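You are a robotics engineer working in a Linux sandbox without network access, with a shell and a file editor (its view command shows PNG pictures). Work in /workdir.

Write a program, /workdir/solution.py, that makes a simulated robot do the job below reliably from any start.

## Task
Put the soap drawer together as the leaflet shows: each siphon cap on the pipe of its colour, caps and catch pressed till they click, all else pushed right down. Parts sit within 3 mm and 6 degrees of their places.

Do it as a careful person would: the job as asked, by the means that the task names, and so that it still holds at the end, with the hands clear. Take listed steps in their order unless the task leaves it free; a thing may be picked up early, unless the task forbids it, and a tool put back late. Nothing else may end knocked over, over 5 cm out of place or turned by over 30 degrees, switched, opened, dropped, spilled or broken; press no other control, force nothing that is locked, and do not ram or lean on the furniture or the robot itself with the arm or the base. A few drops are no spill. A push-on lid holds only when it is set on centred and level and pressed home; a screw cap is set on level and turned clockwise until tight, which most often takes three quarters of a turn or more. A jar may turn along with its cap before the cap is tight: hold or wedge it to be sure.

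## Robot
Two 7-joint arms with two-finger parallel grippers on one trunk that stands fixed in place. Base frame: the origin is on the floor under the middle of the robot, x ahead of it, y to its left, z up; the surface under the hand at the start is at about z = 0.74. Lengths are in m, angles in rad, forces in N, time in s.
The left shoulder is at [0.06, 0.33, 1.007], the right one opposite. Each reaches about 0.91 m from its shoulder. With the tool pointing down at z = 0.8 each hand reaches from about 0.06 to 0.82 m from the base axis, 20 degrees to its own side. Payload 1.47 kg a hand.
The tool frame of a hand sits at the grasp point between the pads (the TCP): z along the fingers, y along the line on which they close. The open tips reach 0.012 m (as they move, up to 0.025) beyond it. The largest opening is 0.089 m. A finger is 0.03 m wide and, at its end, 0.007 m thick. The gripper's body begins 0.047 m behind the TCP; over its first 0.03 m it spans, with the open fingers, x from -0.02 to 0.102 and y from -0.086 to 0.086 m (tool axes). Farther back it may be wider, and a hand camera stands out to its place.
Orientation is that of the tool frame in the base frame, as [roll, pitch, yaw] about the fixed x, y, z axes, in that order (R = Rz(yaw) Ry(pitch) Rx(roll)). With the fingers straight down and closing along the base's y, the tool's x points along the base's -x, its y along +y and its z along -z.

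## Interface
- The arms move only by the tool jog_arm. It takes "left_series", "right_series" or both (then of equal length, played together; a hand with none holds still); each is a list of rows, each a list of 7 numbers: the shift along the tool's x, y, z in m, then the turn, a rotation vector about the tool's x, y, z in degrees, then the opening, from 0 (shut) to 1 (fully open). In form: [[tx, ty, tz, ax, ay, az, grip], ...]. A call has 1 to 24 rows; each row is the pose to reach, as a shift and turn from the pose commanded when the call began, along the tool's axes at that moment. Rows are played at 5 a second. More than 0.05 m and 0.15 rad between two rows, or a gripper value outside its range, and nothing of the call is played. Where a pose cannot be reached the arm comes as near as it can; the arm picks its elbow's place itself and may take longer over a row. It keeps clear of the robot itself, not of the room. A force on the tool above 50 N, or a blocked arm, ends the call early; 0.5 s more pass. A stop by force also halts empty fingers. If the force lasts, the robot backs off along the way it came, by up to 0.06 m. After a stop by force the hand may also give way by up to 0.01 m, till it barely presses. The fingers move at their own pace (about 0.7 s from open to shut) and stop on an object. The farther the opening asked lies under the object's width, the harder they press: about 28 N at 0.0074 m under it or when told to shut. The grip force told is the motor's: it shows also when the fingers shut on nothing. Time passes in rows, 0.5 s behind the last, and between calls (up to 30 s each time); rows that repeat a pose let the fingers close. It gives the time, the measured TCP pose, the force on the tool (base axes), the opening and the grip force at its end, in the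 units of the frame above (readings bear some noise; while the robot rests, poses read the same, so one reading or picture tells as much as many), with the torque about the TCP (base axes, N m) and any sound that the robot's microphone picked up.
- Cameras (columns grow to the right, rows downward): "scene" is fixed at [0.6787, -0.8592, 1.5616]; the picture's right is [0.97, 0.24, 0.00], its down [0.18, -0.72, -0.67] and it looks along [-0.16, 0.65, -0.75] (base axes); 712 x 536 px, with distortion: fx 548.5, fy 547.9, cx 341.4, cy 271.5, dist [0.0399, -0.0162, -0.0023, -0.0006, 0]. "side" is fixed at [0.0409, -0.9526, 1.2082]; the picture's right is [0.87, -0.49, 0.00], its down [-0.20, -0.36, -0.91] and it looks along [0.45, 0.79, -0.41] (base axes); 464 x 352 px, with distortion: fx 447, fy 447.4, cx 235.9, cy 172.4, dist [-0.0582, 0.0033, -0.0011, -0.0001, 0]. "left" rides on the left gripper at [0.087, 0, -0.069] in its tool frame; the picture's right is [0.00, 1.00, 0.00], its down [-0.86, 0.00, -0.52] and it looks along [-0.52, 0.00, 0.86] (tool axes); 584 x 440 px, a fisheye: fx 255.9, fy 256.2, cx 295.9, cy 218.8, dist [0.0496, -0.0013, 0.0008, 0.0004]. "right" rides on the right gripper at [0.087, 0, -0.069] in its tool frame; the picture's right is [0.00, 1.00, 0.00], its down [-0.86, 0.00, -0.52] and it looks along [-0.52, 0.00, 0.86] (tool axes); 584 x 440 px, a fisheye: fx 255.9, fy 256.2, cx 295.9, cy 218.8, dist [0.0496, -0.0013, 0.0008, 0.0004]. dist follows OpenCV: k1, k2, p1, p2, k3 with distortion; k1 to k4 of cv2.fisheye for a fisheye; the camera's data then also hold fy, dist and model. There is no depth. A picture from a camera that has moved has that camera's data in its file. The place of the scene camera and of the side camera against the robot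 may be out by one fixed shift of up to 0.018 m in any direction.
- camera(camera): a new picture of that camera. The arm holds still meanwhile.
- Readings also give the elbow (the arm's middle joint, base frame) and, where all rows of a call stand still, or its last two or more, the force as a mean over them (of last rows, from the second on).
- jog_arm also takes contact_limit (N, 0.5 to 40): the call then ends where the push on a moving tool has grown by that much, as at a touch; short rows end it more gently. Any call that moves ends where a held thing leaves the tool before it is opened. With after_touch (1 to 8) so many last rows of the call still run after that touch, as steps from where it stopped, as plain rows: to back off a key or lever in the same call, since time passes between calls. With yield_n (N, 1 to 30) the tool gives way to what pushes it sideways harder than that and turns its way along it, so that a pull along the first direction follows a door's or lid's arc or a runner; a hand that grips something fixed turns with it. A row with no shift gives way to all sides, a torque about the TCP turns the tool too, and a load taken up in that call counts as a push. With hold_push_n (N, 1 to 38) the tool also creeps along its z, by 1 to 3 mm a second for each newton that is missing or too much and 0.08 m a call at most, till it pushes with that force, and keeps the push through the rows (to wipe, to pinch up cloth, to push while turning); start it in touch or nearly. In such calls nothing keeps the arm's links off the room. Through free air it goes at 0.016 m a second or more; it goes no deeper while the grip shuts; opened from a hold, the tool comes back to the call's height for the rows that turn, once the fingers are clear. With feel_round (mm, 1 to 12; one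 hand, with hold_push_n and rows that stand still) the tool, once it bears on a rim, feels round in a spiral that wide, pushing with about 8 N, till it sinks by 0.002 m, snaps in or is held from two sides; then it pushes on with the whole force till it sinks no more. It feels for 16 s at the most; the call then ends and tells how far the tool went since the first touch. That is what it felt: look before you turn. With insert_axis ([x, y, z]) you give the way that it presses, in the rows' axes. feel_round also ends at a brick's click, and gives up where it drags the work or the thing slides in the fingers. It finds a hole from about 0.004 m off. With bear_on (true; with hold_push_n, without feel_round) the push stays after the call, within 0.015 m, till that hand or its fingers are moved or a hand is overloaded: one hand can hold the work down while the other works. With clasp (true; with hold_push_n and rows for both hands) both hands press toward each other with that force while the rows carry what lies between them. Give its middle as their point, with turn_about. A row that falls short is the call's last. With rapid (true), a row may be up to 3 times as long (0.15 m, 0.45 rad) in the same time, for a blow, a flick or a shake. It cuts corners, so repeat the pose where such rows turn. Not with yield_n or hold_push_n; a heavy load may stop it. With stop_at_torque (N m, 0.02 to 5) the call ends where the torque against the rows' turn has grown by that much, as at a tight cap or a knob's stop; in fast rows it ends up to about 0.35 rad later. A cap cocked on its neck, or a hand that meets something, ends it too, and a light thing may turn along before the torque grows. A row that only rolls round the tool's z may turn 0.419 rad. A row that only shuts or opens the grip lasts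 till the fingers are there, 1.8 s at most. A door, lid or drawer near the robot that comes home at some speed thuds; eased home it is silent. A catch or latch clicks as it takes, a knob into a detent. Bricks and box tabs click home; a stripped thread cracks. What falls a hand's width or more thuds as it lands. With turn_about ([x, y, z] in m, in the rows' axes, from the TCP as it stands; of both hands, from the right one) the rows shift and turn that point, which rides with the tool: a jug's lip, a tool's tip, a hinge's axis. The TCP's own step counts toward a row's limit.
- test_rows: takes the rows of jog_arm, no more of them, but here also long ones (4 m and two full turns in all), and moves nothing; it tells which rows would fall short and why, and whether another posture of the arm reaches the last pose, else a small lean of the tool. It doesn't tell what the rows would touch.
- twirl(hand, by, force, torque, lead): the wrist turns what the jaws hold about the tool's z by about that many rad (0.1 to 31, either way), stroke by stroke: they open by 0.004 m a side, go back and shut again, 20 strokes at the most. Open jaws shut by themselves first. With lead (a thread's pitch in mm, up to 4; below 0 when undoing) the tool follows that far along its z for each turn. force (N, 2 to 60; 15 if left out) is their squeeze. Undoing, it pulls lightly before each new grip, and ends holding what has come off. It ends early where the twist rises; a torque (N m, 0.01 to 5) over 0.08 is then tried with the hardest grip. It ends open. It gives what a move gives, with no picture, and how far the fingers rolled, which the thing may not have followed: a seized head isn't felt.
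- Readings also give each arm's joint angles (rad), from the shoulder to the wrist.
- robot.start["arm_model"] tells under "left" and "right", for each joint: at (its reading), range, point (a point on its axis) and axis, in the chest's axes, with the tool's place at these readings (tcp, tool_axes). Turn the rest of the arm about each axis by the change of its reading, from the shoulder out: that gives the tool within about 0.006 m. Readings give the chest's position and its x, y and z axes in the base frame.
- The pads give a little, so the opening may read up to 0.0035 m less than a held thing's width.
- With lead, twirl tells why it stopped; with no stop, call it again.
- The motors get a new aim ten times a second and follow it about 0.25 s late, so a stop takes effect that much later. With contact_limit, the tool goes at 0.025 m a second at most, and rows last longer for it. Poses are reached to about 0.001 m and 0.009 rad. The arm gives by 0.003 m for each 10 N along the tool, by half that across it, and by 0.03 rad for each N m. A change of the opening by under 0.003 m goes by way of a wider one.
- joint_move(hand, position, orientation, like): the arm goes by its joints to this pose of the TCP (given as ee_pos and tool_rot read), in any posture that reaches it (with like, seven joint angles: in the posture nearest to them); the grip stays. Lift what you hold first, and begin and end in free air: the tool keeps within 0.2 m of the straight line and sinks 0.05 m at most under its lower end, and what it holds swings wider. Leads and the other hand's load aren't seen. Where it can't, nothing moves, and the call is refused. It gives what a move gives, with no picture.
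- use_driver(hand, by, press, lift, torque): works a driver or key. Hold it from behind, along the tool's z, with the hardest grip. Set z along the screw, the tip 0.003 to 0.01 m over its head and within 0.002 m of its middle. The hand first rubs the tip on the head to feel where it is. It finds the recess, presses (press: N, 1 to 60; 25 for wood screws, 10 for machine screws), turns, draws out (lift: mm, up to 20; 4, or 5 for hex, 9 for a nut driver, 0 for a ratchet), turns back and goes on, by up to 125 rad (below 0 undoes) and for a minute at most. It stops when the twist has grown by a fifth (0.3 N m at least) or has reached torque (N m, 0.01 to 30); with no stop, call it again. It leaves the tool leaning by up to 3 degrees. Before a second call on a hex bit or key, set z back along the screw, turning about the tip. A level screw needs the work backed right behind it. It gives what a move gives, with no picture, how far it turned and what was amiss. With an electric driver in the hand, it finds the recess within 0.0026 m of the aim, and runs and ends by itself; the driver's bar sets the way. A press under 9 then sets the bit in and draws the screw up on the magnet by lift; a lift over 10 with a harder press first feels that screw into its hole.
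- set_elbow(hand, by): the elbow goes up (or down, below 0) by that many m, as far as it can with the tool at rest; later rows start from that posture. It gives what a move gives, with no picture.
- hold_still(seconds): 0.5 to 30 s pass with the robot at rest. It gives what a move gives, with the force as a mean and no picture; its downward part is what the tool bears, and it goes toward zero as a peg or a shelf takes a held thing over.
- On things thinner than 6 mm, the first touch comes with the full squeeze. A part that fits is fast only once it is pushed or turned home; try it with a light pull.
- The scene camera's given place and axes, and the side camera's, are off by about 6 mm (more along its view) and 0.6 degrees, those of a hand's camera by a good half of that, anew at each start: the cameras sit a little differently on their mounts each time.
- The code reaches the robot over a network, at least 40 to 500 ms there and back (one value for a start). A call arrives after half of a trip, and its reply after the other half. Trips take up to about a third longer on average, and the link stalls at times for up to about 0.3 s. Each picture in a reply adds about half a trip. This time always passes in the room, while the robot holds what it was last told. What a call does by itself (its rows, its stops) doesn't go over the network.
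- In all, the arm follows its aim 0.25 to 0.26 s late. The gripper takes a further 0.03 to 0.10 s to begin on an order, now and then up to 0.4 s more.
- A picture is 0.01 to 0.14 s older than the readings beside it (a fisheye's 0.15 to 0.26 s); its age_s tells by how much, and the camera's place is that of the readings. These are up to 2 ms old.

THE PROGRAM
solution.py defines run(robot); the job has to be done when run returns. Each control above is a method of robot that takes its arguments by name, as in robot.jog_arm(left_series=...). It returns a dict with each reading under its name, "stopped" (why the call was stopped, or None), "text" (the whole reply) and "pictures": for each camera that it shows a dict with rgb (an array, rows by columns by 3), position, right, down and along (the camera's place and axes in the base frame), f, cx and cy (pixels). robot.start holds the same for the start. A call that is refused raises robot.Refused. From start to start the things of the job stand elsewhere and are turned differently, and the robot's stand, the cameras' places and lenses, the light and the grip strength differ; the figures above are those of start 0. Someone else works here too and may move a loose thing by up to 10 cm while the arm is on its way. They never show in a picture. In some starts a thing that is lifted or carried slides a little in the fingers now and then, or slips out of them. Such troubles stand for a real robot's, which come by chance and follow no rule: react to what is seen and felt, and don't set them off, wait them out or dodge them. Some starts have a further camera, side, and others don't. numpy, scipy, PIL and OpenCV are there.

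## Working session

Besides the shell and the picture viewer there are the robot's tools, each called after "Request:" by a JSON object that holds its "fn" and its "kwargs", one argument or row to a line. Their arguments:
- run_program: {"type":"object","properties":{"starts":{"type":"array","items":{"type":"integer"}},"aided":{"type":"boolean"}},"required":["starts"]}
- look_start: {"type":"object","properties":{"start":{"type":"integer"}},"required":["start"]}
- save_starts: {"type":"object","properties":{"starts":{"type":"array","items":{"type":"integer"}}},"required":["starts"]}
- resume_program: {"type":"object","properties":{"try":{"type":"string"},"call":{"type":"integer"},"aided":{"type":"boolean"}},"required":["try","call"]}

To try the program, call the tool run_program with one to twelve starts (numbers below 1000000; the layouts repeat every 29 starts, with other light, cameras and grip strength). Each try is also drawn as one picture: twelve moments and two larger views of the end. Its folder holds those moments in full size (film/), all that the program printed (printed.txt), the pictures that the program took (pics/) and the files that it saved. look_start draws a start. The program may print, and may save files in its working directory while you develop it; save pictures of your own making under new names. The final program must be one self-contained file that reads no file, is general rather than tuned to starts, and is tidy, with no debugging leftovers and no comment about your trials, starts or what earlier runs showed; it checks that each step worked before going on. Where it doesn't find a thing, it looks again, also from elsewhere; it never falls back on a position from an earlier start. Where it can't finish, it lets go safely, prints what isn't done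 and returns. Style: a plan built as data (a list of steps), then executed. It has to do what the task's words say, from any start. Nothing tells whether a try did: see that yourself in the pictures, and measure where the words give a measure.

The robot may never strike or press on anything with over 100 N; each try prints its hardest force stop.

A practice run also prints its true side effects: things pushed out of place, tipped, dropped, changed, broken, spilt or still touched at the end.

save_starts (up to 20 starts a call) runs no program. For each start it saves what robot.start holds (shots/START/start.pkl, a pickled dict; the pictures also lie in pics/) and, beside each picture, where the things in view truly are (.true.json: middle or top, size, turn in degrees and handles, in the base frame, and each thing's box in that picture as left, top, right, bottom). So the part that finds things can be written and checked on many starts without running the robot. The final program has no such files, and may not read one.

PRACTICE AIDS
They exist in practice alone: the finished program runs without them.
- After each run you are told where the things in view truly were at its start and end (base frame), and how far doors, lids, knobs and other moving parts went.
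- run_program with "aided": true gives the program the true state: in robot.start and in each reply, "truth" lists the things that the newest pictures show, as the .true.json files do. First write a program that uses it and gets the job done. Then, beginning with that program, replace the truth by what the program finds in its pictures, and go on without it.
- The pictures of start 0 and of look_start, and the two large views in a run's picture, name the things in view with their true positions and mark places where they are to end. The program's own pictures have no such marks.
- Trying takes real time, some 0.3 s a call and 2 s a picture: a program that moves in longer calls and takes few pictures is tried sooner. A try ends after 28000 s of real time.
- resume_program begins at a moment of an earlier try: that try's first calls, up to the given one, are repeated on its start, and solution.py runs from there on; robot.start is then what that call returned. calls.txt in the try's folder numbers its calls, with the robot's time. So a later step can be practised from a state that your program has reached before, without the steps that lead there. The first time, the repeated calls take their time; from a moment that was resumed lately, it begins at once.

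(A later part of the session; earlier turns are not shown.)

View /workdir/v/a.png

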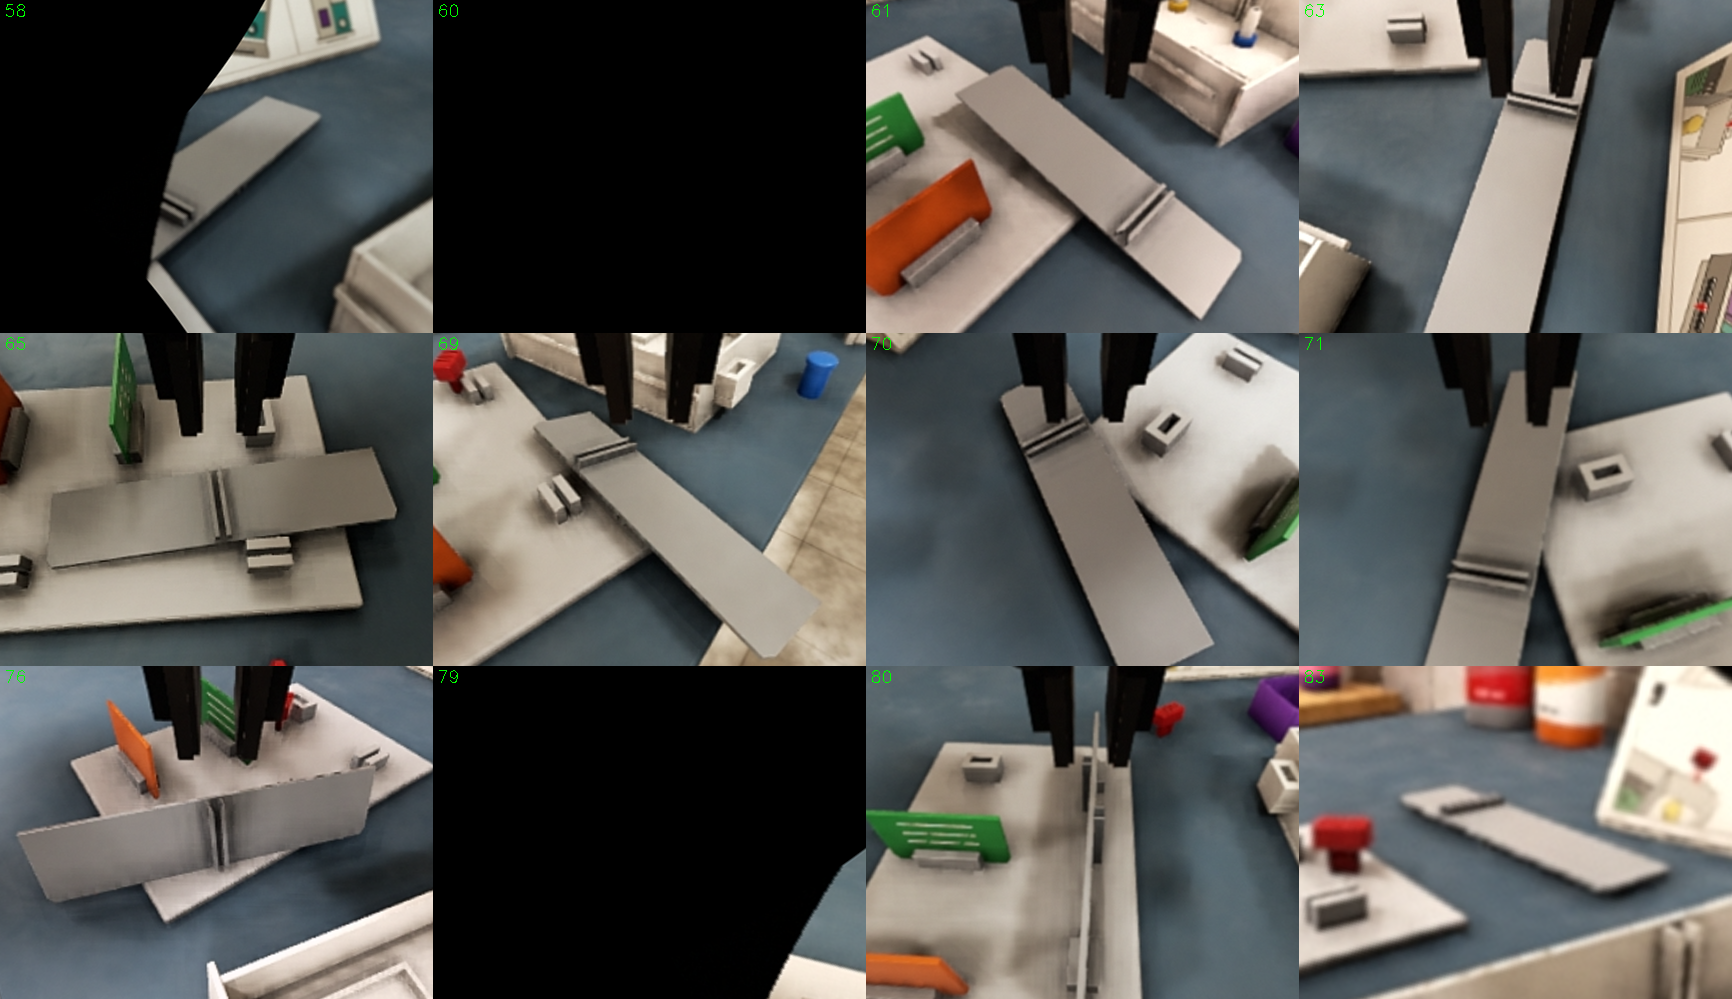

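```bash
cd /workdir && ls && wc -l src/*.py *.py && cat src/00_head.py src/10_geom.py src/20_forms.py
```

```text
a.py
base.py
cal004L.pkl
cal004R.pkl
collect.py
dev.py
exp.py
fitheld.py
grid.py
held.py
kin.py
m1.py
m2.py
m3.py
pics
runs
shots
solution.py
src
start0
t1.py
t2.py
v
viz.py
    13 src/00_head.py
   226 src/10_geom.py
   104 src/20_forms.py
   207 src/30_fit.py
   186 src/50_arm.py
   152 src/60_cell.py
    25 a.py
    39 base.py
    42 collect.py
    48 dev.py
    71 exp.py
    25 fitheld.py
    11 grid.py
    22 held.py
    25 kin.py
    20 m1.py
    15 m2.py
    30 m3.py
   930 solution.py
    21 t1.py
    19 t2.py
    27 viz.py
  2258 total
"""Puts the soap drawer together as its leaflet shows, with two arms and their hand cameras.

Every thing on the table is known by its form. Its place is found by fitting that form to the
hand cameras' pictures; grasps, viewpoints and paths are then chosen by reach and clearance.
"""

import functools
import itertools
from dataclasses import dataclass

import cv2
import numpy as np
from scipy.spatial.transform import Rotation

# ---------------------------------------------------------------- geometry

X, Y, Z = np.eye(3)


def unit(v):
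    v = np.asarray(v, float)
    return v / (np.linalg.norm(v, axis=-1, keepdims=True) + 1e-12)


def turn(rotvec):
    return cv2.Rodrigues(np.asarray(rotvec, float))[0]


def turn_of(matrix):
    return Rotation.from_matrix(matrix).as_rotvec()


def pose(position=(0, 0, 0), rotation=None):
    frame = np.eye(4)
    frame[:3, 3] = position
    if rotation is not None:
        frame[:3, :3] = rotation
    return frame


def inverse(frame):
    back = frame[:3, :3].T
    return pose(-back @ frame[:3, 3], back)


def carry(frame, points):
    return np.asarray(points) @ frame[:3, :3].T + frame[:3, 3]


def shifted(frame, shift):
    return pose(frame[:3, 3] + shift, frame[:3, :3])


def twist(six):
    return pose(six[:3], turn(six[3:]))


def twist_of(frame):
    return np.r_[frame[:3, 3], turn_of(frame[:3, :3])]


def gap(a, b):
    """Distance and angle between two frames."""
    cosine = (np.trace(a[:3, :3].T @ b[:3, :3]) - 1) / 2
    return np.linalg.norm(a[:3, 3] - b[:3, 3]), np.arccos(np.clip(cosine, -1, 1))


def between(a, b, share):
    swing = turn_of(a[:3, :3].T @ b[:3, :3])
    return pose(a[:3, 3] + share * (b[:3, 3] - a[:3, 3]), a[:3, :3] @ turn(share * swing))


def wrapped(angle):
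    return (angle + np.pi) % (2 * np.pi) - np.pi


def swing_between(one, other):
    """The shortest turn that takes one direction to another."""
    axis = np.cross(one, other)
    return unit(axis + 1e-9 * np.cross(one, X + 0.1 * Y)) * np.arctan2(np.linalg.norm(axis), one @ other)


def roll_between(a, b):
    """The turn about z that is left once a's z has swung onto b's."""
    left = (turn(swing_between(a[:3, 2], b[:3, 2])) @ a[:3, :3]).T @ b[:3, :3]
    return np.arctan2(left[1, 0], left[0, 0])


def standing(x, y, z, heading):
    return pose((x, y, z), turn(heading * Z))


class Boxes:
    """A set of oriented boxes, for clearance and lines of sight."""

    def __init__(self, middle, axes, half):
        self.middle, self.axes, self.half = middle, axes, half

    @staticmethod
    def spanning(spans):
        spans = np.asarray(spans, float).reshape(-1, 3, 2)
        return Boxes(spans.mean(2), np.tile(np.eye(3), (len(spans), 1, 1)),
                     np.abs(spans[:, :, 1] - spans[:, :, 0]) / 2)

    @staticmethod
    def joined(sets):
        sets = list(sets) or [Boxes.spanning([])]
        return Boxes(*(np.concatenate([getattr(s, key) for s in sets])
                       for key in ("middle", "axes", "half")))

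    def at(self, frame):
        return Boxes(carry(frame, self.middle), frame[:3, :3] @ self.axes, self.half)

    def grown(self, by):
        return Boxes(self.middle, self.axes, self.half + by)

    def lowest(self):
        return (self.middle[:, 2] - (np.abs(self.axes[:, 2]) * self.half).sum(1)).min()

    def clearance(self, other, far=0.03):
        """Least gap to the other set by separating axes, at most `far`; below 0 they overlap."""
        apart = other.middle[None] - self.middle[:, None]
        mine = np.einsum("aij,aj->ai", np.abs(self.axes), self.half)
        theirs = np.einsum("aij,aj->ai", np.abs(other.axes), other.half)
        a, b = np.nonzero((np.abs(apart) < mine[:, None] + theirs[None] + far).all(2))
        if not len(a):
            return far
        u, v = self.axes[a].transpose(0, 2, 1), other.axes[b].transpose(0, 2, 1)
        crossed = np.cross(u[:, :, None], v[:, None]).reshape(-1, 9, 3)
        lines = unit(np.concatenate([u, v, crossed + 1e-7 * u[:, :1]], 1))
        reach = np.abs(lines @ apart[a, b][:, :, None])
        reach -= np.abs(lines @ self.axes[a]) @ self.half[a][:, :, None]
        reach -= np.abs(lines @ other.axes[b]) @ other.half[b][:, :, None]
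        return min(far, reach.max(1).min())

    def hide(self, eye, points):
        """Which points lie behind a box as seen from the eye."""
        start = np.einsum("bi,bij->bj", eye - self.middle, self.axes)[:, None]
        way = (points - eye) @ self.axes
        way[np.abs(way) < 1e-9] = 1e-9
        middle, spread = -start / way, self.half[:, None] / np.abs(way)
        enter, leave = (middle - spread).max(2), (middle + spread).min(2)
        return ((enter < leave) & (enter > 0) & (enter < 1)).any(0)


class Prism:
    """A convex outline drawn out along one axis (given in mm)."""

    def __init__(self, outline, axis, low, high, colour=None, drawn=True):
        flat = np.asarray(outline, float) / 1000
        if cv2.contourArea((flat * 1000).astype(np.float32), True) < 0:
            flat = flat[::-1]
        along = np.eye(3)[axis]
        ring = flat @ np.roll(np.eye(3), -axis - 1, 0)[:2]
        low, high = sorted((low / 1000, high / 1000))
        sides = unit(np.cross(np.roll(ring, -1, 0) - ring, along))
        self.colour, self.drawn = colour, drawn
        self.corners = np.concatenate([ring + low * along, ring + high * along])
        self.normals = np.concatenate([sides, [-along, along]])
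        self.offsets = np.r_[(sides * ring).sum(1), -low, high]
        self.edges = []
        for k, (here, ahead) in enumerate(zip(ring, np.roll(ring, -1, 0))):
            self.edges += [(here + low * along, ahead + low * along, sides[k], -along),
                           (here + high * along, ahead + high * along, sides[k], along),
                           (here + low * along, here + high * along, sides[k], sides[k - 1])]

    def holds(self, points):
        return (points @ self.normals.T < self.offsets).all(1)

    def hides(self, eye, points):
        room = self.offsets - self.normals @ eye
        closing = (points - eye) @ self.normals.T
        closing[np.abs(closing) < 1e-12] = 1e-12
        crossing = room / closing
        enter = np.where(closing < 0, crossing, 0).max(1)
        return enter < np.where(closing > 0, crossing, 1).min(1).clip(max=1)


def block(x, y, z, **more):
    return Prism([(x[0], y[0]), (x[1], y[0]), (x[1], y[1]), (x[0], y[1])], 2, *z, **more)


def rounded(x, y, radius, steps=3):
    """The outline of a rectangle with round corners."""
    centres = [(x[1] - radius, y[1] - radius), (x[0] + radius, y[1] - radius),
               (x[0] + radius, y[0] + radius), (x[1] - radius, y[0] + radius)]
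    return [(cx + radius * np.cos(a), cy + radius * np.sin(a))
            for k, (cx, cy) in enumerate(centres)
            for a in (k + np.arange(steps + 1) / steps) * np.pi / 2]


def drum(centre, radius, z, **more):
    angles = np.arange(24) * np.pi / 12
    return Prism(np.add(centre, radius * np.c_[np.cos(angles), np.sin(angles)]), 2, *z, **more)


def plate(length, height, chamfer):
    """The outline of an upright plate whose lower corners are cut off."""
    return [(-length / 2, height), (-length / 2, chamfer), (chamfer - length / 2, 0),
            (length / 2 - chamfer, 0), (length / 2, chamfer), (length / 2, height)]


class Shape:
    """A thing's form: its prisms, points along its outer edges, and boxes round the prisms."""

    def __init__(self, colour, prisms, spacing=3.0):
        self.colour, self.prisms = colour, prisms
        self.corners = np.concatenate([p.corners for p in prisms])
        self.boxes = Boxes.spanning([np.c_[p.corners.min(0), p.corners.max(0)] for p in prisms])
        self.middle = (self.corners.min(0) + self.corners.max(0)) / 2
        rows, colours = [], []
        for prism in (p for p in prisms if p.drawn):
            for start, end, one, other in prism.edges:
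                count = max(1, round(np.linalg.norm(end - start) * 1000 / spacing))
                for share in (np.arange(count) + 0.5) / count:
                    rows.append((start + share * (end - start), unit(end - start), one, other))
                    colours.append(prism.colour or colour)
        points, tangents, ones, others = np.array(rows).transpose(1, 0, 2)
        free = np.ones(len(points), bool)
        outward, sideways = unit(ones + others), unit(ones - others)
        for step in (outward, sideways, -sideways):
            for prism in prisms:
                free &= ~prism.holds(points + 2e-4 * step + 2e-5 * outward)
        self.points, self.tangents = points[free], tangents[free]
        self.ones, self.others, self.outward = ones[free], others[free], outward[free]
        self.colours = np.array(colours)[free]
        self.sharp = (self.ones * self.others).sum(1) < 0.5

    def edges_from(self, eye):
        """The edge points in sight from the eye, and which of them lie on an outline."""
        sight = eye - self.points
        one, other = (self.ones * sight).sum(1) > 0, (self.others * sight).sum(1) > 0
        outline = one != other
        seen = np.nonzero(outline | (one & other & self.sharp))[0]
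        probes = self.points[seen] + 4e-4 * self.outward[seen]
        hidden = np.zeros(len(seen), bool)
        for prism in self.prisms:
            hidden |= prism.hides(eye, probes)
        return seen[~hidden], outline[seen[~hidden]]

# ---------------------------------------------------------------- the things (sizes in mm)

TABLE = 0.74
HUES = {"red": (357, 12, 0.6), "orange": (22, 11, 0.58), "yellow": (50, 13, 0.58), "green": (122, 25, 0.4),
        "teal": (170, 14, 0.5), "blue": (214, 16, 0.62), "purple": (285, 28, 0.42)}


def span(half, middle=0.0):
    return middle - half, middle + half


def collar(x, y, z, wall):
    """Four walls round the opening x by y."""
    wide, long = (x[0] - wall[0], x[1] + wall[0]), (y[0] - wall[1], y[1] + wall[1])
    return [block((wide[0], x[0]), long, z), block((x[1], wide[1]), long, z),
            block(wide, (long[0], y[0]), z), block(wide, (y[1], long[1]), z)]


@dataclass(frozen=True)
class Pinch:
    """Two faces that the pads can take: their axis and distance, points midway between them,
    and how far past such a point the finger tips may go."""
    axis: int
    width: float
    points: tuple
    depths: tuple = (8,)


@dataclass(eq=False)
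class Kind:
    """A thing's form, its pinches, how many turns about its upright look alike, and whether it stands."""
    name: str
    shape: Shape
    pinches: tuple = ()
    fold: int = 1
    stands: bool = True

    @property
    def turns(self):
        return [pose(rotation=turn(Z * 2 * np.pi * k / self.fold)) for k in range(self.fold)]


def cap(colour):
    return Kind(f"{colour} cap", Shape(colour, [drum((0, 0), 10, (0, 27.7)), drum((0, 0), 12, (27.7, 31.6))], 2),
                (Pinch(0, 24, ((0, 0, 27),), (9, 6)), Pinch(0, 20, ((0, 0, 8),), (6,))), fold=12)


def short_plate(name, colour, length, height):
    top, aside = height - 9, length / 2 - 10
    return Kind(name, Shape(colour, [Prism(plate(length, height, 4), 0, -1.5, 1.5)], 2),
                (Pinch(0, 3, ((0, 0, top), (0, 10, top), (0, aside, top), (0, aside, 9))),
                 Pinch(2, height, ((0, 0, height / 2), (0, aside - 4, height / 2)), (6, 1)),
                 Pinch(1, length, ((0, 0, 12),), (6, 1))), fold=2, stands=False)


SHELL = Kind("shell", Shape("white", [
    *collar(span(75.1), span(102.1), (0, 52), (2.8, 2.8)), block(span(83.8), (-104.9, -102.1), (0, 52)),
    *collar(span(8.5, 41), (110, 117.3), (14, 40), (6.3, 3.7)), block(span(14.8, 41), (105, 107), (14, 40)),
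    *collar(span(23.5, -36), span(30.5, -40), (3, 11), (3, 3)),
    block((78, 82.1), (-85, 105), (27, 31)), block((-82.1, -78), (-85, 105), (27, 31)),
    drum((41, -28), 10.5, (3, 12), colour="blue"), drum((41, -28), 5.7, (3, 31.4)),
    drum((41, 60), 10.5, (3, 12), colour="yellow"), drum((41, 60), 5.7, (3, 31.4)),
    block(span(77.5), span(104.5), (0, 3), drawn=False),
    block(span(6, 5), (96, 102), (3, 51), drawn=False), block(span(6, 5), (-102, -96), (3, 51), drawn=False),
    block((69, 75), span(6), (3, 51), drawn=False), block((-75, -69), span(6, 45.3), (3, 51), drawn=False)]),
    (Pinch(0, 3, tuple((x, y, 45) for x in (-76.5, 76.5) for y in (-60, -25, 20, 75))),
     Pinch(1, 3, tuple((x, y, 45) for x in (-35, -20, 35) for y in (-103.5, 103.5)))))
RACK = Kind("rack", Shape("white", [
    block(span(85), span(125), (0, 8)), block(span(14, -34), span(9.5, 80), (8, 24)),
    *(block(span(7.5, 55.5), span(12, y), (8, 24)) for y in (-72, 72)),
    *(block(span(20, -34), span(7.5, y), (8, 24)) for y in (-85, -5))]))
LEAFLET = Kind("leaflet", Shape("white", [Prism([(-96, 0), (96, 0), (96, 265)], 0, -210, 210)], 6))
BLUE_CAP, YELLOW_CAP = cap("blue"), cap("yellow")
DIVIDER = Kind("long grey divider", Shape("white", [
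    Prism(plate(202, 48, 4), 0, -1.5, 1.5),
    *(block((1.5, 7.5), span(1.5, y), (0, 47)) for y in (-3.5, 3.5)),
    *(block((-7.5, -1.5), span(1.5, y), (0, 47)) for y in (41.8, 48.8))], 2),
    (Pinch(0, 3, tuple((0, y, 39) for y in (-24, 22.6, -45, 70))),
     Pinch(2, 48, tuple((0, y, 24) for y in range(-80, 81, 16)), (8, 4, 1.5))), stands=False)
ORANGE = short_plate("orange divider", "orange", 67.7, 47.8)
GREEN = short_plate("green gate", "green", 77.7, 43.8)
SIEVE = Kind("black sieve", Shape("black", [
    block(span(38), span(21.5), (7.8, 11)), block(span(15.2), span(2.3), (11, 40)),
    block((34.5, 38), span(21.5), (0, 8)), block((-38, -34.5), span(21.5), (0, 8))], 2),
    (Pinch(1, 4.6, ((0, 0, 32),), (8, 5)), Pinch(1, 43, ((0, 0, 9.5), (24, 0, 9.5)), (5,)),
     Pinch(0, 76, ((0, 0, 6),), (4,))), fold=2)
CUP = Kind("purple cup", Shape("purple", [Prism(rounded(span(22.7), span(29.6), 3.6), 2, 0.5, 35.7)], 2),
           (Pinch(1, 60, ((0, 0, 29), (0, 0, 18), (0, 0, 7))), Pinch(0, 46, ((0, 0, 29), (0, 0, 18), (0, 0, 7)))),
           fold=2)
COVER = Kind("teal cover", Shape("teal", [
    Prism(rounded(span(37.1), span(51.1), 3.4), 2, 12, 14.9), drum((0, -18), 18, (14.9, 29)),
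    block((30, 32.7), span(45.2), (0, 12)), block((-32.7, -30), span(45.2), (0, 12))], 2),
    (Pinch(0, 36, ((0, -18, 24),), (6, 3)), Pinch(1, 36, ((0, -18, 24),), (6, 3)),
     Pinch(0, 74, ((0, 0, 13.5), (0, 30, 13.5)), (7,))))
CATCH = Kind("red catch", Shape("red", [
    block(span(14), span(7), (16, 27.6)), block(span(8.1), span(2.7), (0, 16))], 1.5),
    (Pinch(0, 28, ((0, 0, 23),), (6, 3)), Pinch(1, 14.5, ((0, 0, 23), (8, 0, 23)), (6, 3)),
     Pinch(1, 5.5, ((0, 0, 5),), (5,))), fold=2)
PANEL = Kind("white front panel", Shape("white", [
    Prism(rounded(span(6), (0, 68), 2.5), 0, -90.6, 90.6), block(span(47), (-10.5, -6), (30, 34), drawn=False),
    block((79.3, 90.5), (6, 13.5), (0, 56.5)), block((-90.5, -79.3), (6, 13.5), (0, 56.5))]),
    (Pinch(1, 12, tuple((x, 0, 61) for x in (0, -25, 25)), (7, 5)),
     Pinch(2, 68, tuple((x, 0, 34) for x in (0, -30, 30, -60, 60)), (6, 3))))
```

```bash
cd /workdir && cat src/30_fit.py src/50_arm.py
```

```text
# ---------------------------------------------------------------- fitting forms to pictures

def ramp(value, low, high):
    return np.clip((value - low) / (high - low), 0, 1)


def likeness(colour, rgb):
    """How much each pixel (float, 0 to 1) looks like the named colour, from 0 to 1."""
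    hsv = cv2.cvtColor(rgb.reshape(-1, 1, 3), cv2.COLOR_RGB2HSV).reshape(rgb.shape)
    hue, saturation, value = hsv[..., 0], hsv[..., 1], hsv[..., 2]

    def near(middle, width):
        return ramp(width - np.abs((hue - middle + 180) % 360 - 180), -4, 4)

    if colour in HUES:
        middle, width, least = HUES[colour]
        return near(middle, width) * ramp(saturation, least - 0.08, least + 0.08) * ramp(value, 0.05, 0.12)
    bluish = ramp((rgb[..., 2] - rgb[..., 0]) / (value + 0.03), -0.02, 0.08)
    if colour == "table":
        return bluish * near(200, 35) * (1 - ramp(saturation, 0.62, 0.72))
    if colour == "black":
        return (1 - bluish) * (1 - ramp(value, 0.3, 0.42)) * (1 - ramp(saturation * value, 0.1, 0.16))
    return (1 - bluish) * ramp(value, 0.16, 0.3) * (1 - ramp(saturation, 0.42, 0.56))


def camera_frame(picture):
    axes = np.c_[picture["right"], picture["down"], picture["along"]]
    return pose(picture["position"], Rotation.from_matrix(axes).as_matrix())


class Lens:
    """How a hand camera really sits, as a twist from its given place, and how well that is known."""

    def __init__(self):
        self.twist = np.zeros(6)
        self.weight = np.diag(1 / np.array([0.0025, 0.0025, 0.005, 0.005, 0.005, 0.005]) ** 2)


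class View:
    """One fisheye picture with the place of its camera and whatever of the robot blocks it."""

    def __init__(self, picture, lens, blockers):
        self.rgb = cv2.GaussianBlur(picture["rgb"].astype(np.float32) / 255, (0, 0), 0.6)
        self.given = camera_frame(picture)
        self.focal = np.array([picture["f"], picture["fy"]])
        self.centre = np.array([picture["cx"], picture["cy"]])
        self.bend = np.r_[np.asarray(picture["dist"])[3::-1], 1]
        self.lens, self.blockers = lens, blockers
        lit = cv2.morphologyEx((picture["rgb"].max(2) > 6).astype(np.uint8), cv2.MORPH_CLOSE,
                               np.ones((15, 15), np.uint8))
        self.valid = cv2.erode(lit, np.ones((9, 9), np.uint8), borderValue=0) > 0

    @property
    def frame(self):
        return self.given @ twist(self.lens.twist)

    def image_of(self, local):
        side = np.hypot(local[..., 0], local[..., 1]) + 1e-12
        angle = np.arctan2(side, local[..., 2])
        scale = angle * np.polyval(self.bend, angle ** 2) / side
        return local[..., :2] * scale[..., None] * self.focal + self.centre

    def pixels(self, points):
        return self.image_of(carry(inverse(self.frame), points))

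    def shows(self, pixels):
        rows, columns = self.valid.shape
        at = np.rint(pixels).astype(int)
        return self.valid[at[..., 1].clip(0, rows - 1), at[..., 0].clip(0, columns - 1)]

    def sample(self, pixels, image=None):
        pixels = pixels.astype(np.float32)
        return cv2.remap(self.rgb if image is None else image, pixels[..., 0], pixels[..., 1],
                         cv2.INTER_LINEAR, borderMode=cv2.BORDER_REPLICATE)


@dataclass
class Edges:
    """Edge points of a form and where a picture shows them."""
    view: View
    points: np.ndarray
    normals: np.ndarray
    found: np.ndarray
    trust: np.ndarray
    outline: np.ndarray
    index: np.ndarray


def find_edges(view, shape, frame, blockers, reach):
    """Looks up to `reach` pixels across each edge in sight for the step in colour that belongs to it."""
    eye = view.frame[:3, 3]
    index, outline = shape.edges_from(carry(inverse(frame), eye))
    points = carry(frame, shape.points[index])
    here = view.pixels(points)
    keep = view.shows(here) & ~Boxes.joined([view.blockers, blockers]).hide(eye, points)
    index, outline, points, here = index[keep], outline[keep], points[keep], here[keep]
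    if len(index) < 3:
        return None
    along = view.pixels(points + 1e-4 * shape.tangents[index] @ frame[:3, :3].T) - here
    length = np.linalg.norm(along, axis=1) * 1e4 * np.linalg.norm(points - eye, axis=1) / view.focal[0]
    along = unit(along)
    normals = along[:, ::-1] * [1, -1]
    outward = view.pixels(points + 1e-4 * shape.outward[index] @ frame[:3, :3].T) - here
    normals *= np.where((normals * outward).sum(1) < 0, -1, 1)[:, None]
    steps = np.arange(-np.ceil(2 * reach) - 5, np.ceil(2 * reach) + 6) / 2
    line = here[:, None] + steps[:, None] * normals[:, None]
    strips = [view.sample(line + side * along[:, None]) for side in (-1.0, 0.0, 1.0)]
    profile = sum(strips) / 3
    change = np.linalg.norm(profile[:, 2:] - profile[:, :-2], axis=2)[:, 2:-2]
    own = np.zeros(profile.shape[:2])
    for colour in set(shape.colours[index]):
        rows = shape.colours[index] == colour
        own[rows] = likeness(colour, profile[rows])
    inner, outer = own[:, :-6], own[:, 6:]
    level = profile.max(2)
    strength = np.minimum(change / (0.25 + (level[:, :-6] + level[:, 6:]) / 2), 0.5)
    crosswise = np.linalg.norm(strips[0] - strips[2], axis=2)[:, 3:-3] / 2
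    fitting = np.where(outline[:, None], inner * (1 - 0.75 * outer), 0.25 * inner * outer)
    merit = np.sqrt(strength) * fitting * ramp(change - crosswise, 0, 0.02) * ramp(strength, 0.012, 0.04)
    peak = (change[:, 1:-1] >= change[:, :-2]) & (change[:, 1:-1] > change[:, 2:])
    offsets = steps[4:-4]
    best = (merit[:, 1:-1] * peak * np.exp(-(offsets / reach) ** 2)).argmax(1)
    rows = np.arange(len(best))
    light = profile[rows[:, None], best[:, None] + np.arange(9)] ** 2.2
    rise = light[:, -1] - light[:, 0]
    passed = ((light - light[:, :1]) * rise[:, None]).sum(2) / ((rise * rise).sum(1)[:, None] + 1e-9)
    offset = offsets[best] + np.clip(2.25 - passed.clip(0, 1).sum(1) / 2, -1, 1)
    trust = np.minimum(merit[rows, best + 1] * peak[rows, best] / 0.4, 1) * ramp(length, 0.15, 0.5)
    return Edges(view, shape.points[index], normals, here + offset[:, None] * normals, trust, outline, index)


def misfit(edges, frame):
    """The edges' errors in pixels, and their slopes by a twist of the thing and of the camera."""
    view = edges.view
    to_camera = inverse(view.frame) @ frame
    local = carry(to_camera, edges.points)
    here = view.image_of(local)
    slope = np.stack([((view.image_of(local + 1e-5 * axis) - here) * edges.normals).sum(1)
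                      for axis in np.eye(3)], 1) / 1e-5
    own = slope @ to_camera[:3, :3]
    return (((here - edges.found) * edges.normals).sum(1),
            np.c_[own, np.cross(edges.points, own)], -np.c_[slope, np.cross(local, slope)])


@dataclass
class Fit:
    """A form being fitted. `weight` ties its frame to `prior`, as a twist in its own axes."""
    shape: Shape
    frame: np.ndarray
    weight: np.ndarray
    blockers: Boxes
    prior: np.ndarray = None
    score: float = 0.0
    support: float = 0.0
    known: np.ndarray = None


def leeway(frame, axes, shift, swing):
    """The weight for a frame that may shift along and swing about the given axes by so much."""
    own = frame[:3, :3].T @ axes
    weight = np.zeros((6, 6))
    weight[:3, :3] = own @ np.diag(1 / np.square(shift)) @ own.T
    weight[3:, 3:] = own @ np.diag(1 / np.square(swing)) @ own.T
    return weight


def adjust(fits, views, reaches=(8, 5, 3, 2, 1.5), calibrate=False):
    """Moves the forms, and if asked the cameras, till the forms' edges lie on those in the pictures."""
    lenses = list(dict.fromkeys(view.lens for view in views)) if calibrate else []
    former = [lens.twist.copy() for lens in lenses]
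    spans = [np.arange(6 * k, 6 * k + 6) for k in range(len(fits) + len(lenses))]
    for fit in fits:
        fit.prior = fit.frame.copy() if fit.prior is None else fit.prior
    for reach in reaches:
        sets = [(k, edges) for k, fit in enumerate(fits) for view in views
                if (edges := find_edges(view, fit.shape, fit.frame, fit.blockers, reach))]
        for width in (reach / 2, reach / 3, reach / 4):
            weight, pull = np.zeros((6 * len(spans),) * 2), np.zeros(6 * len(spans))
            priors = [(fit.weight, twist_of(inverse(fit.prior) @ fit.frame)) for fit in fits]
            priors += [(lens.weight, lens.twist - old) for lens, old in zip(lenses, former)]
            for span, (tie, off) in zip(spans, priors):
                weight[np.ix_(span, span)] += tie
                pull[span] += tie @ off
            for k, edges in sets:
                error, slopes, camera = misfit(edges, fits[k].frame)
                span = spans[k]
                if calibrate:
                    slopes = np.c_[slopes, camera]
                    span = np.r_[span, spans[len(fits) + lenses.index(edges.view.lens)]]
                share = edges.trust / (1 + (error / width) ** 2) ** 2
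                weight[np.ix_(span, span)] += slopes.T @ (slopes * share[:, None])
                pull[span] += slopes.T @ (error * share)
            step = -np.linalg.solve(weight, pull)
            for fit, span in zip(fits, spans):
                fit.frame = fit.frame @ twist(step[span])
            for lens, span in zip(lenses, spans[len(fits):]):
                lens.twist = lens.twist + step[span]
    spread = np.linalg.inv(weight)
    for lens, span in zip(lenses, spans[len(fits):]):
        lens.weight = np.linalg.inv(spread[np.ix_(span, span)])
    for k, fit in enumerate(fits):
        hits = [(edges.trust * np.exp(-(misfit(edges, fit.frame)[0] / 0.9) ** 2))[edges.outline]
                for j, edges in sets if j == k]
        hits = np.concatenate(hits + [np.zeros(1)])
        fit.score, fit.support, fit.known = hits.mean(), hits.sum(), spread[np.ix_(spans[k], spans[k])]
    return sets

# ---------------------------------------------------------------- the arms

FULL_OPENING = 0.089
IDLE_OPENING = 0.012
DOWN = np.diag([-1.0, 1.0, -1.0])


def tip_reach(opening):
    """How far the finger tips stand beyond the TCP; they swing forward as they shut."""
    return np.sqrt(0.055 ** 2 - (opening / 2 - 0.009) ** 2) - 0.03


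@functools.lru_cache(None)
def hand_boxes(opening):
    """The gripper, its camera and the wrist in the tool's frame."""
    tip, side = tip_reach(opening) * 1000, opening * 500
    spans = [[span(18), span(40), (-47, tip - 42)], [(-26, 36), span(53), (-150, -45)],
             [(-62, -26), span(35), (-118, -72)], [(36, 116), span(24), (-102, -54)],
             [span(44), span(44), (-290, -150)]]
    for s in (-1, 1):
        spans += [[span(15), (s * side, s * (side + 7)), (tip - 42, tip)],
                  [span(10), (s * side, s * (side + 13.5)), (tip - 45, tip - 11)],
                  [span(17), (s * (side + 2), s * (side + 26)), (tip - 55, tip - 36)],
                  [span(17), (s * (side + 2), s * (side + 50)), (-85, tip - 55)]]
    return Boxes.spanning(np.array(spans) / 1000)


class Chain:
    """An arm's kinematics, for many postures at once."""

    def __init__(self, start, side):
        model = start["arm_model"][side]
        chest = pose(start["chest position"], np.transpose(start["chest axes"]))
        self.zero, self.range = np.array(model["at"]), np.array(model["range"])
        self.points, self.axes = carry(chest, model["point"]), unit(np.array(model["axis"]) @ chest[:3, :3].T)
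        self.tool = chest @ pose(model["tcp"], Rotation.from_matrix(np.transpose(model["tool_axes"])).as_matrix())
        self.shoulder = self.points[0]
        self.limits = self.range + [0.15, -0.15]
        self.limits[3, 0] = 0.72

    def forward(self, joints):
        """The tool frames, and each joint's point and axis."""
        frames, points, axes = np.tile(np.eye(4), (len(joints), 1, 1)), [], []
        for point, axis, angle in zip(self.points, self.axes, (joints - self.zero).T):
            points.append(frames[:, :3, :3] @ point + frames[:, :3, 3])
            axes.append(frames[:, :3, :3] @ axis)
            step = np.tile(np.eye(4), (len(joints), 1, 1))
            step[:, :3, :3] = Rotation.from_rotvec(angle[:, None] * axis).as_matrix()
            step[:, :3, 3] = point - step[:, :3, :3] @ point
            frames = frames @ step
        return frames @ self.tool, np.stack(points, 1), np.stack(axes, 1)

    def slack(self, frames):
        """How much farther than these tool frames the arm could comfortably stretch."""
        wrist = frames[..., :3, 3] - 0.247 * frames[..., :3, 2] - self.shoulder
        along = (wrist * frames[..., :3, 2]).sum(-1)
        aside = np.sqrt(np.maximum((wrist ** 2).sum(-1) - along ** 2, 0))
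        return 0.632 - np.hypot(along, aside - 0.076)

    def solve(self, frames):
        """Elbow-up postures for the tool frames, and which of them are well within the joints' ranges."""
        frames = np.asarray(frames).reshape(-1, 4, 4)
        if not len(frames):
            return np.zeros((0, 7)), np.zeros(0, bool)
        wrist = frames[:, :3, 3] - 0.247 * frames[:, :3, 2] - self.shoulder
        rest = np.tile([0.0, 0.2, 0.0, 1.4, 0.0, 1.2, 0.0], (len(frames), 1))
        ahead = self.forward(rest[:1])[1][0, 5] - self.shoulder
        bearing = np.arctan2(wrist[:, 1], wrist[:, 0]) - np.arctan2(ahead[1], ahead[0])
        rest[:, 0] = np.sign(self.axes[0, 2]) * wrapped(bearing)
        joints = rest.copy()
        for k in range(22):
            reached, points, axes = self.forward(joints)
            swing = turn_of(frames[:, :3, :3] @ reached[:, :3, :3].transpose(0, 2, 1))
            if k == 0:
                joints[:, 6] = (swing * axes[:, 6]).sum(1)
                continue
            error = np.c_[frames[:, :3, 3] - reached[:, :3, 3], 0.3 * swing]
            slopes = np.concatenate([np.cross(axes, reached[:, None, :3, 3] - points), 0.3 * axes], 2)
            normal = slopes.transpose(0, 2, 1) @ slopes + 1e-4 * np.eye(6)
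            step = (slopes @ np.linalg.solve(normal, error[..., None]))[..., 0]
            joints += step * np.minimum(1, 0.4 / (np.abs(step).max(1, keepdims=True) + 1e-9))
            joints[:, :6] = joints[:, :6].clip(*self.limits[:6].T)
        joints[:, 6] = wrapped(joints[:, 6])
        return joints, (np.linalg.norm(error, axis=1) < 0.002) & (np.abs(joints[:, 6]) < 2.85)

    def links(self, joints):
        """Boxes round the upper arm, the forearm and the wrist."""
        frames, points, _ = self.forward(np.array([joints], float))
        line = [*points[0, [1, 3, 5]], carry(frames[0], -0.2 * Z)]
        middles, axes, halves = [], [], []
        for start, end in zip(line, line[1:]):
            along = unit(end - start)
            aside = unit(np.cross(along, Z + 0.01 * X))
            middles.append((start + end) / 2)
            axes.append(np.c_[along, aside, np.cross(along, aside)])
            halves.append([np.linalg.norm(end - start) / 2 + 0.04, 0.05, 0.05])
        return Boxes(np.array(middles), np.array(axes), np.array(halves))


def glide(start, end, stride=0.045, spin=None):
    """Frames a row apart on a straight line; the tool's z swings the short way while it rolls by `spin`."""
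    swing = swing_between(start[:3, 2], end[:3, 2])
    if spin is None:
        spin = roll_between(start, end)
    way = end[:3, 3] - start[:3, 3]
    count = int(np.ceil(max(np.linalg.norm(way) / stride, np.hypot(np.linalg.norm(swing), spin) / 0.14, 1e-6)))
    return [pose(start[:3, 3] + share * way, turn(share * swing) @ start[:3, :3] @ turn(share * spin * Z))
            for share in np.arange(1, count + 1) / count]


class Hand:
    """One arm with its gripper and camera: its newest readings and its plain moves."""

    def __init__(self, robot, side):
        self.robot, self.side = robot, side
        self.chain, self.lens = Chain(robot.start, side), Lens()
        self.outward = Y if side == "left" else -Y
        self.read(robot.start)
        self.asked = self.opening
        self.camera = inverse(self.frame) @ camera_frame(robot.start["pictures"][side])
        self.load = None

    def read(self, reply):
        side = self.side
        self.frame = pose(reply[f"{side}_ee_pos"], Rotation.from_euler("xyz", reply[f"{side}_tool_rot"]).as_matrix())
        self.force, self.joints = np.array(reply[f"{side}_force"]), np.array(reply[f"{side}_joint angles"])
        self.opening = float(np.clip(reply[f"{side}_opening"], 0, FULL_OPENING))
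        self.reply = reply

    def boxes(self):
        return hand_boxes(round(self.opening, 3)).at(self.frame)

    def body(self):
        return Boxes.joined([self.boxes(), self.chain.links(self.joints)])

    def rows(self, base, frames):
        moves = [twist_of(inverse(base) @ frame) for frame in frames]
        return {f"{self.side}_series": [[*move[:3].tolist(), *np.degrees(move[3:]).tolist(),
                                         min(1.0, self.asked / FULL_OPENING)] for move in moves]}

    def play(self, frames, **options):
        """Leads the tool through the frames; false where the robot stopped it early."""
        base, calls = self.frame, -(-len(frames) // 24)
        for chunk in np.array_split(np.array(frames), calls):
            self.read(self.robot.jog_arm(**self.rows(base, chunk), **options))
            if self.reply["stopped"]:
                return False
            base = chunk[-1]
        return True

    def rest(self, rows=1):
        return self.play([self.frame] * rows)

    def follow(self, frames):
        """Plays a path and waits for the arm; true if it has come to the path's end."""
        if not self.play(frames + frames[-1:]):
            return False
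        for _ in range(4):
            before = self.frame
            if gap(before, frames[-1])[0] < 0.005 or not self.rest() or gap(before, self.frame)[0] < 0.0005:
                break
        distance, angle = gap(self.frame, frames[-1])
        return distance < 0.012 and angle < 0.06

    def trim(self, target, within=0.0004, lever=0.05):
        """Works off what the arm's play leaves between the tool and a frame close by."""
        for attempt in range(6):
            distance, angle = gap(self.frame, target)
            if max(distance, angle * lever) < within * (1 + 0.25 * attempt):
                break
            self.play(glide(self.frame, between(self.frame, target, 1.0 if distance > 0.0015 else 0.7)))

    def feel(self, target, limit, stride=0.004):
        """Goes straight and slowly to the target; false if it met a push of `limit` on the way."""
        return self.play(glide(self.frame, target, stride), contact_limit=limit)

    def set_opening(self, opening):
        self.asked = float(np.clip(opening, 0, FULL_OPENING))
        self.rest(2)

    def reaches_along(self, frames):
        """Whether the robot itself expects to follow these frames from its present posture."""
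        picks = np.unique(np.linspace(0, len(frames) - 1, min(len(frames), 24)).round().astype(int))
        reply = self.robot.test_rows(**self.rows(self.frame, [frames[k] for k in picks]))
        return f"{self.side} hand would fall short" not in reply
```

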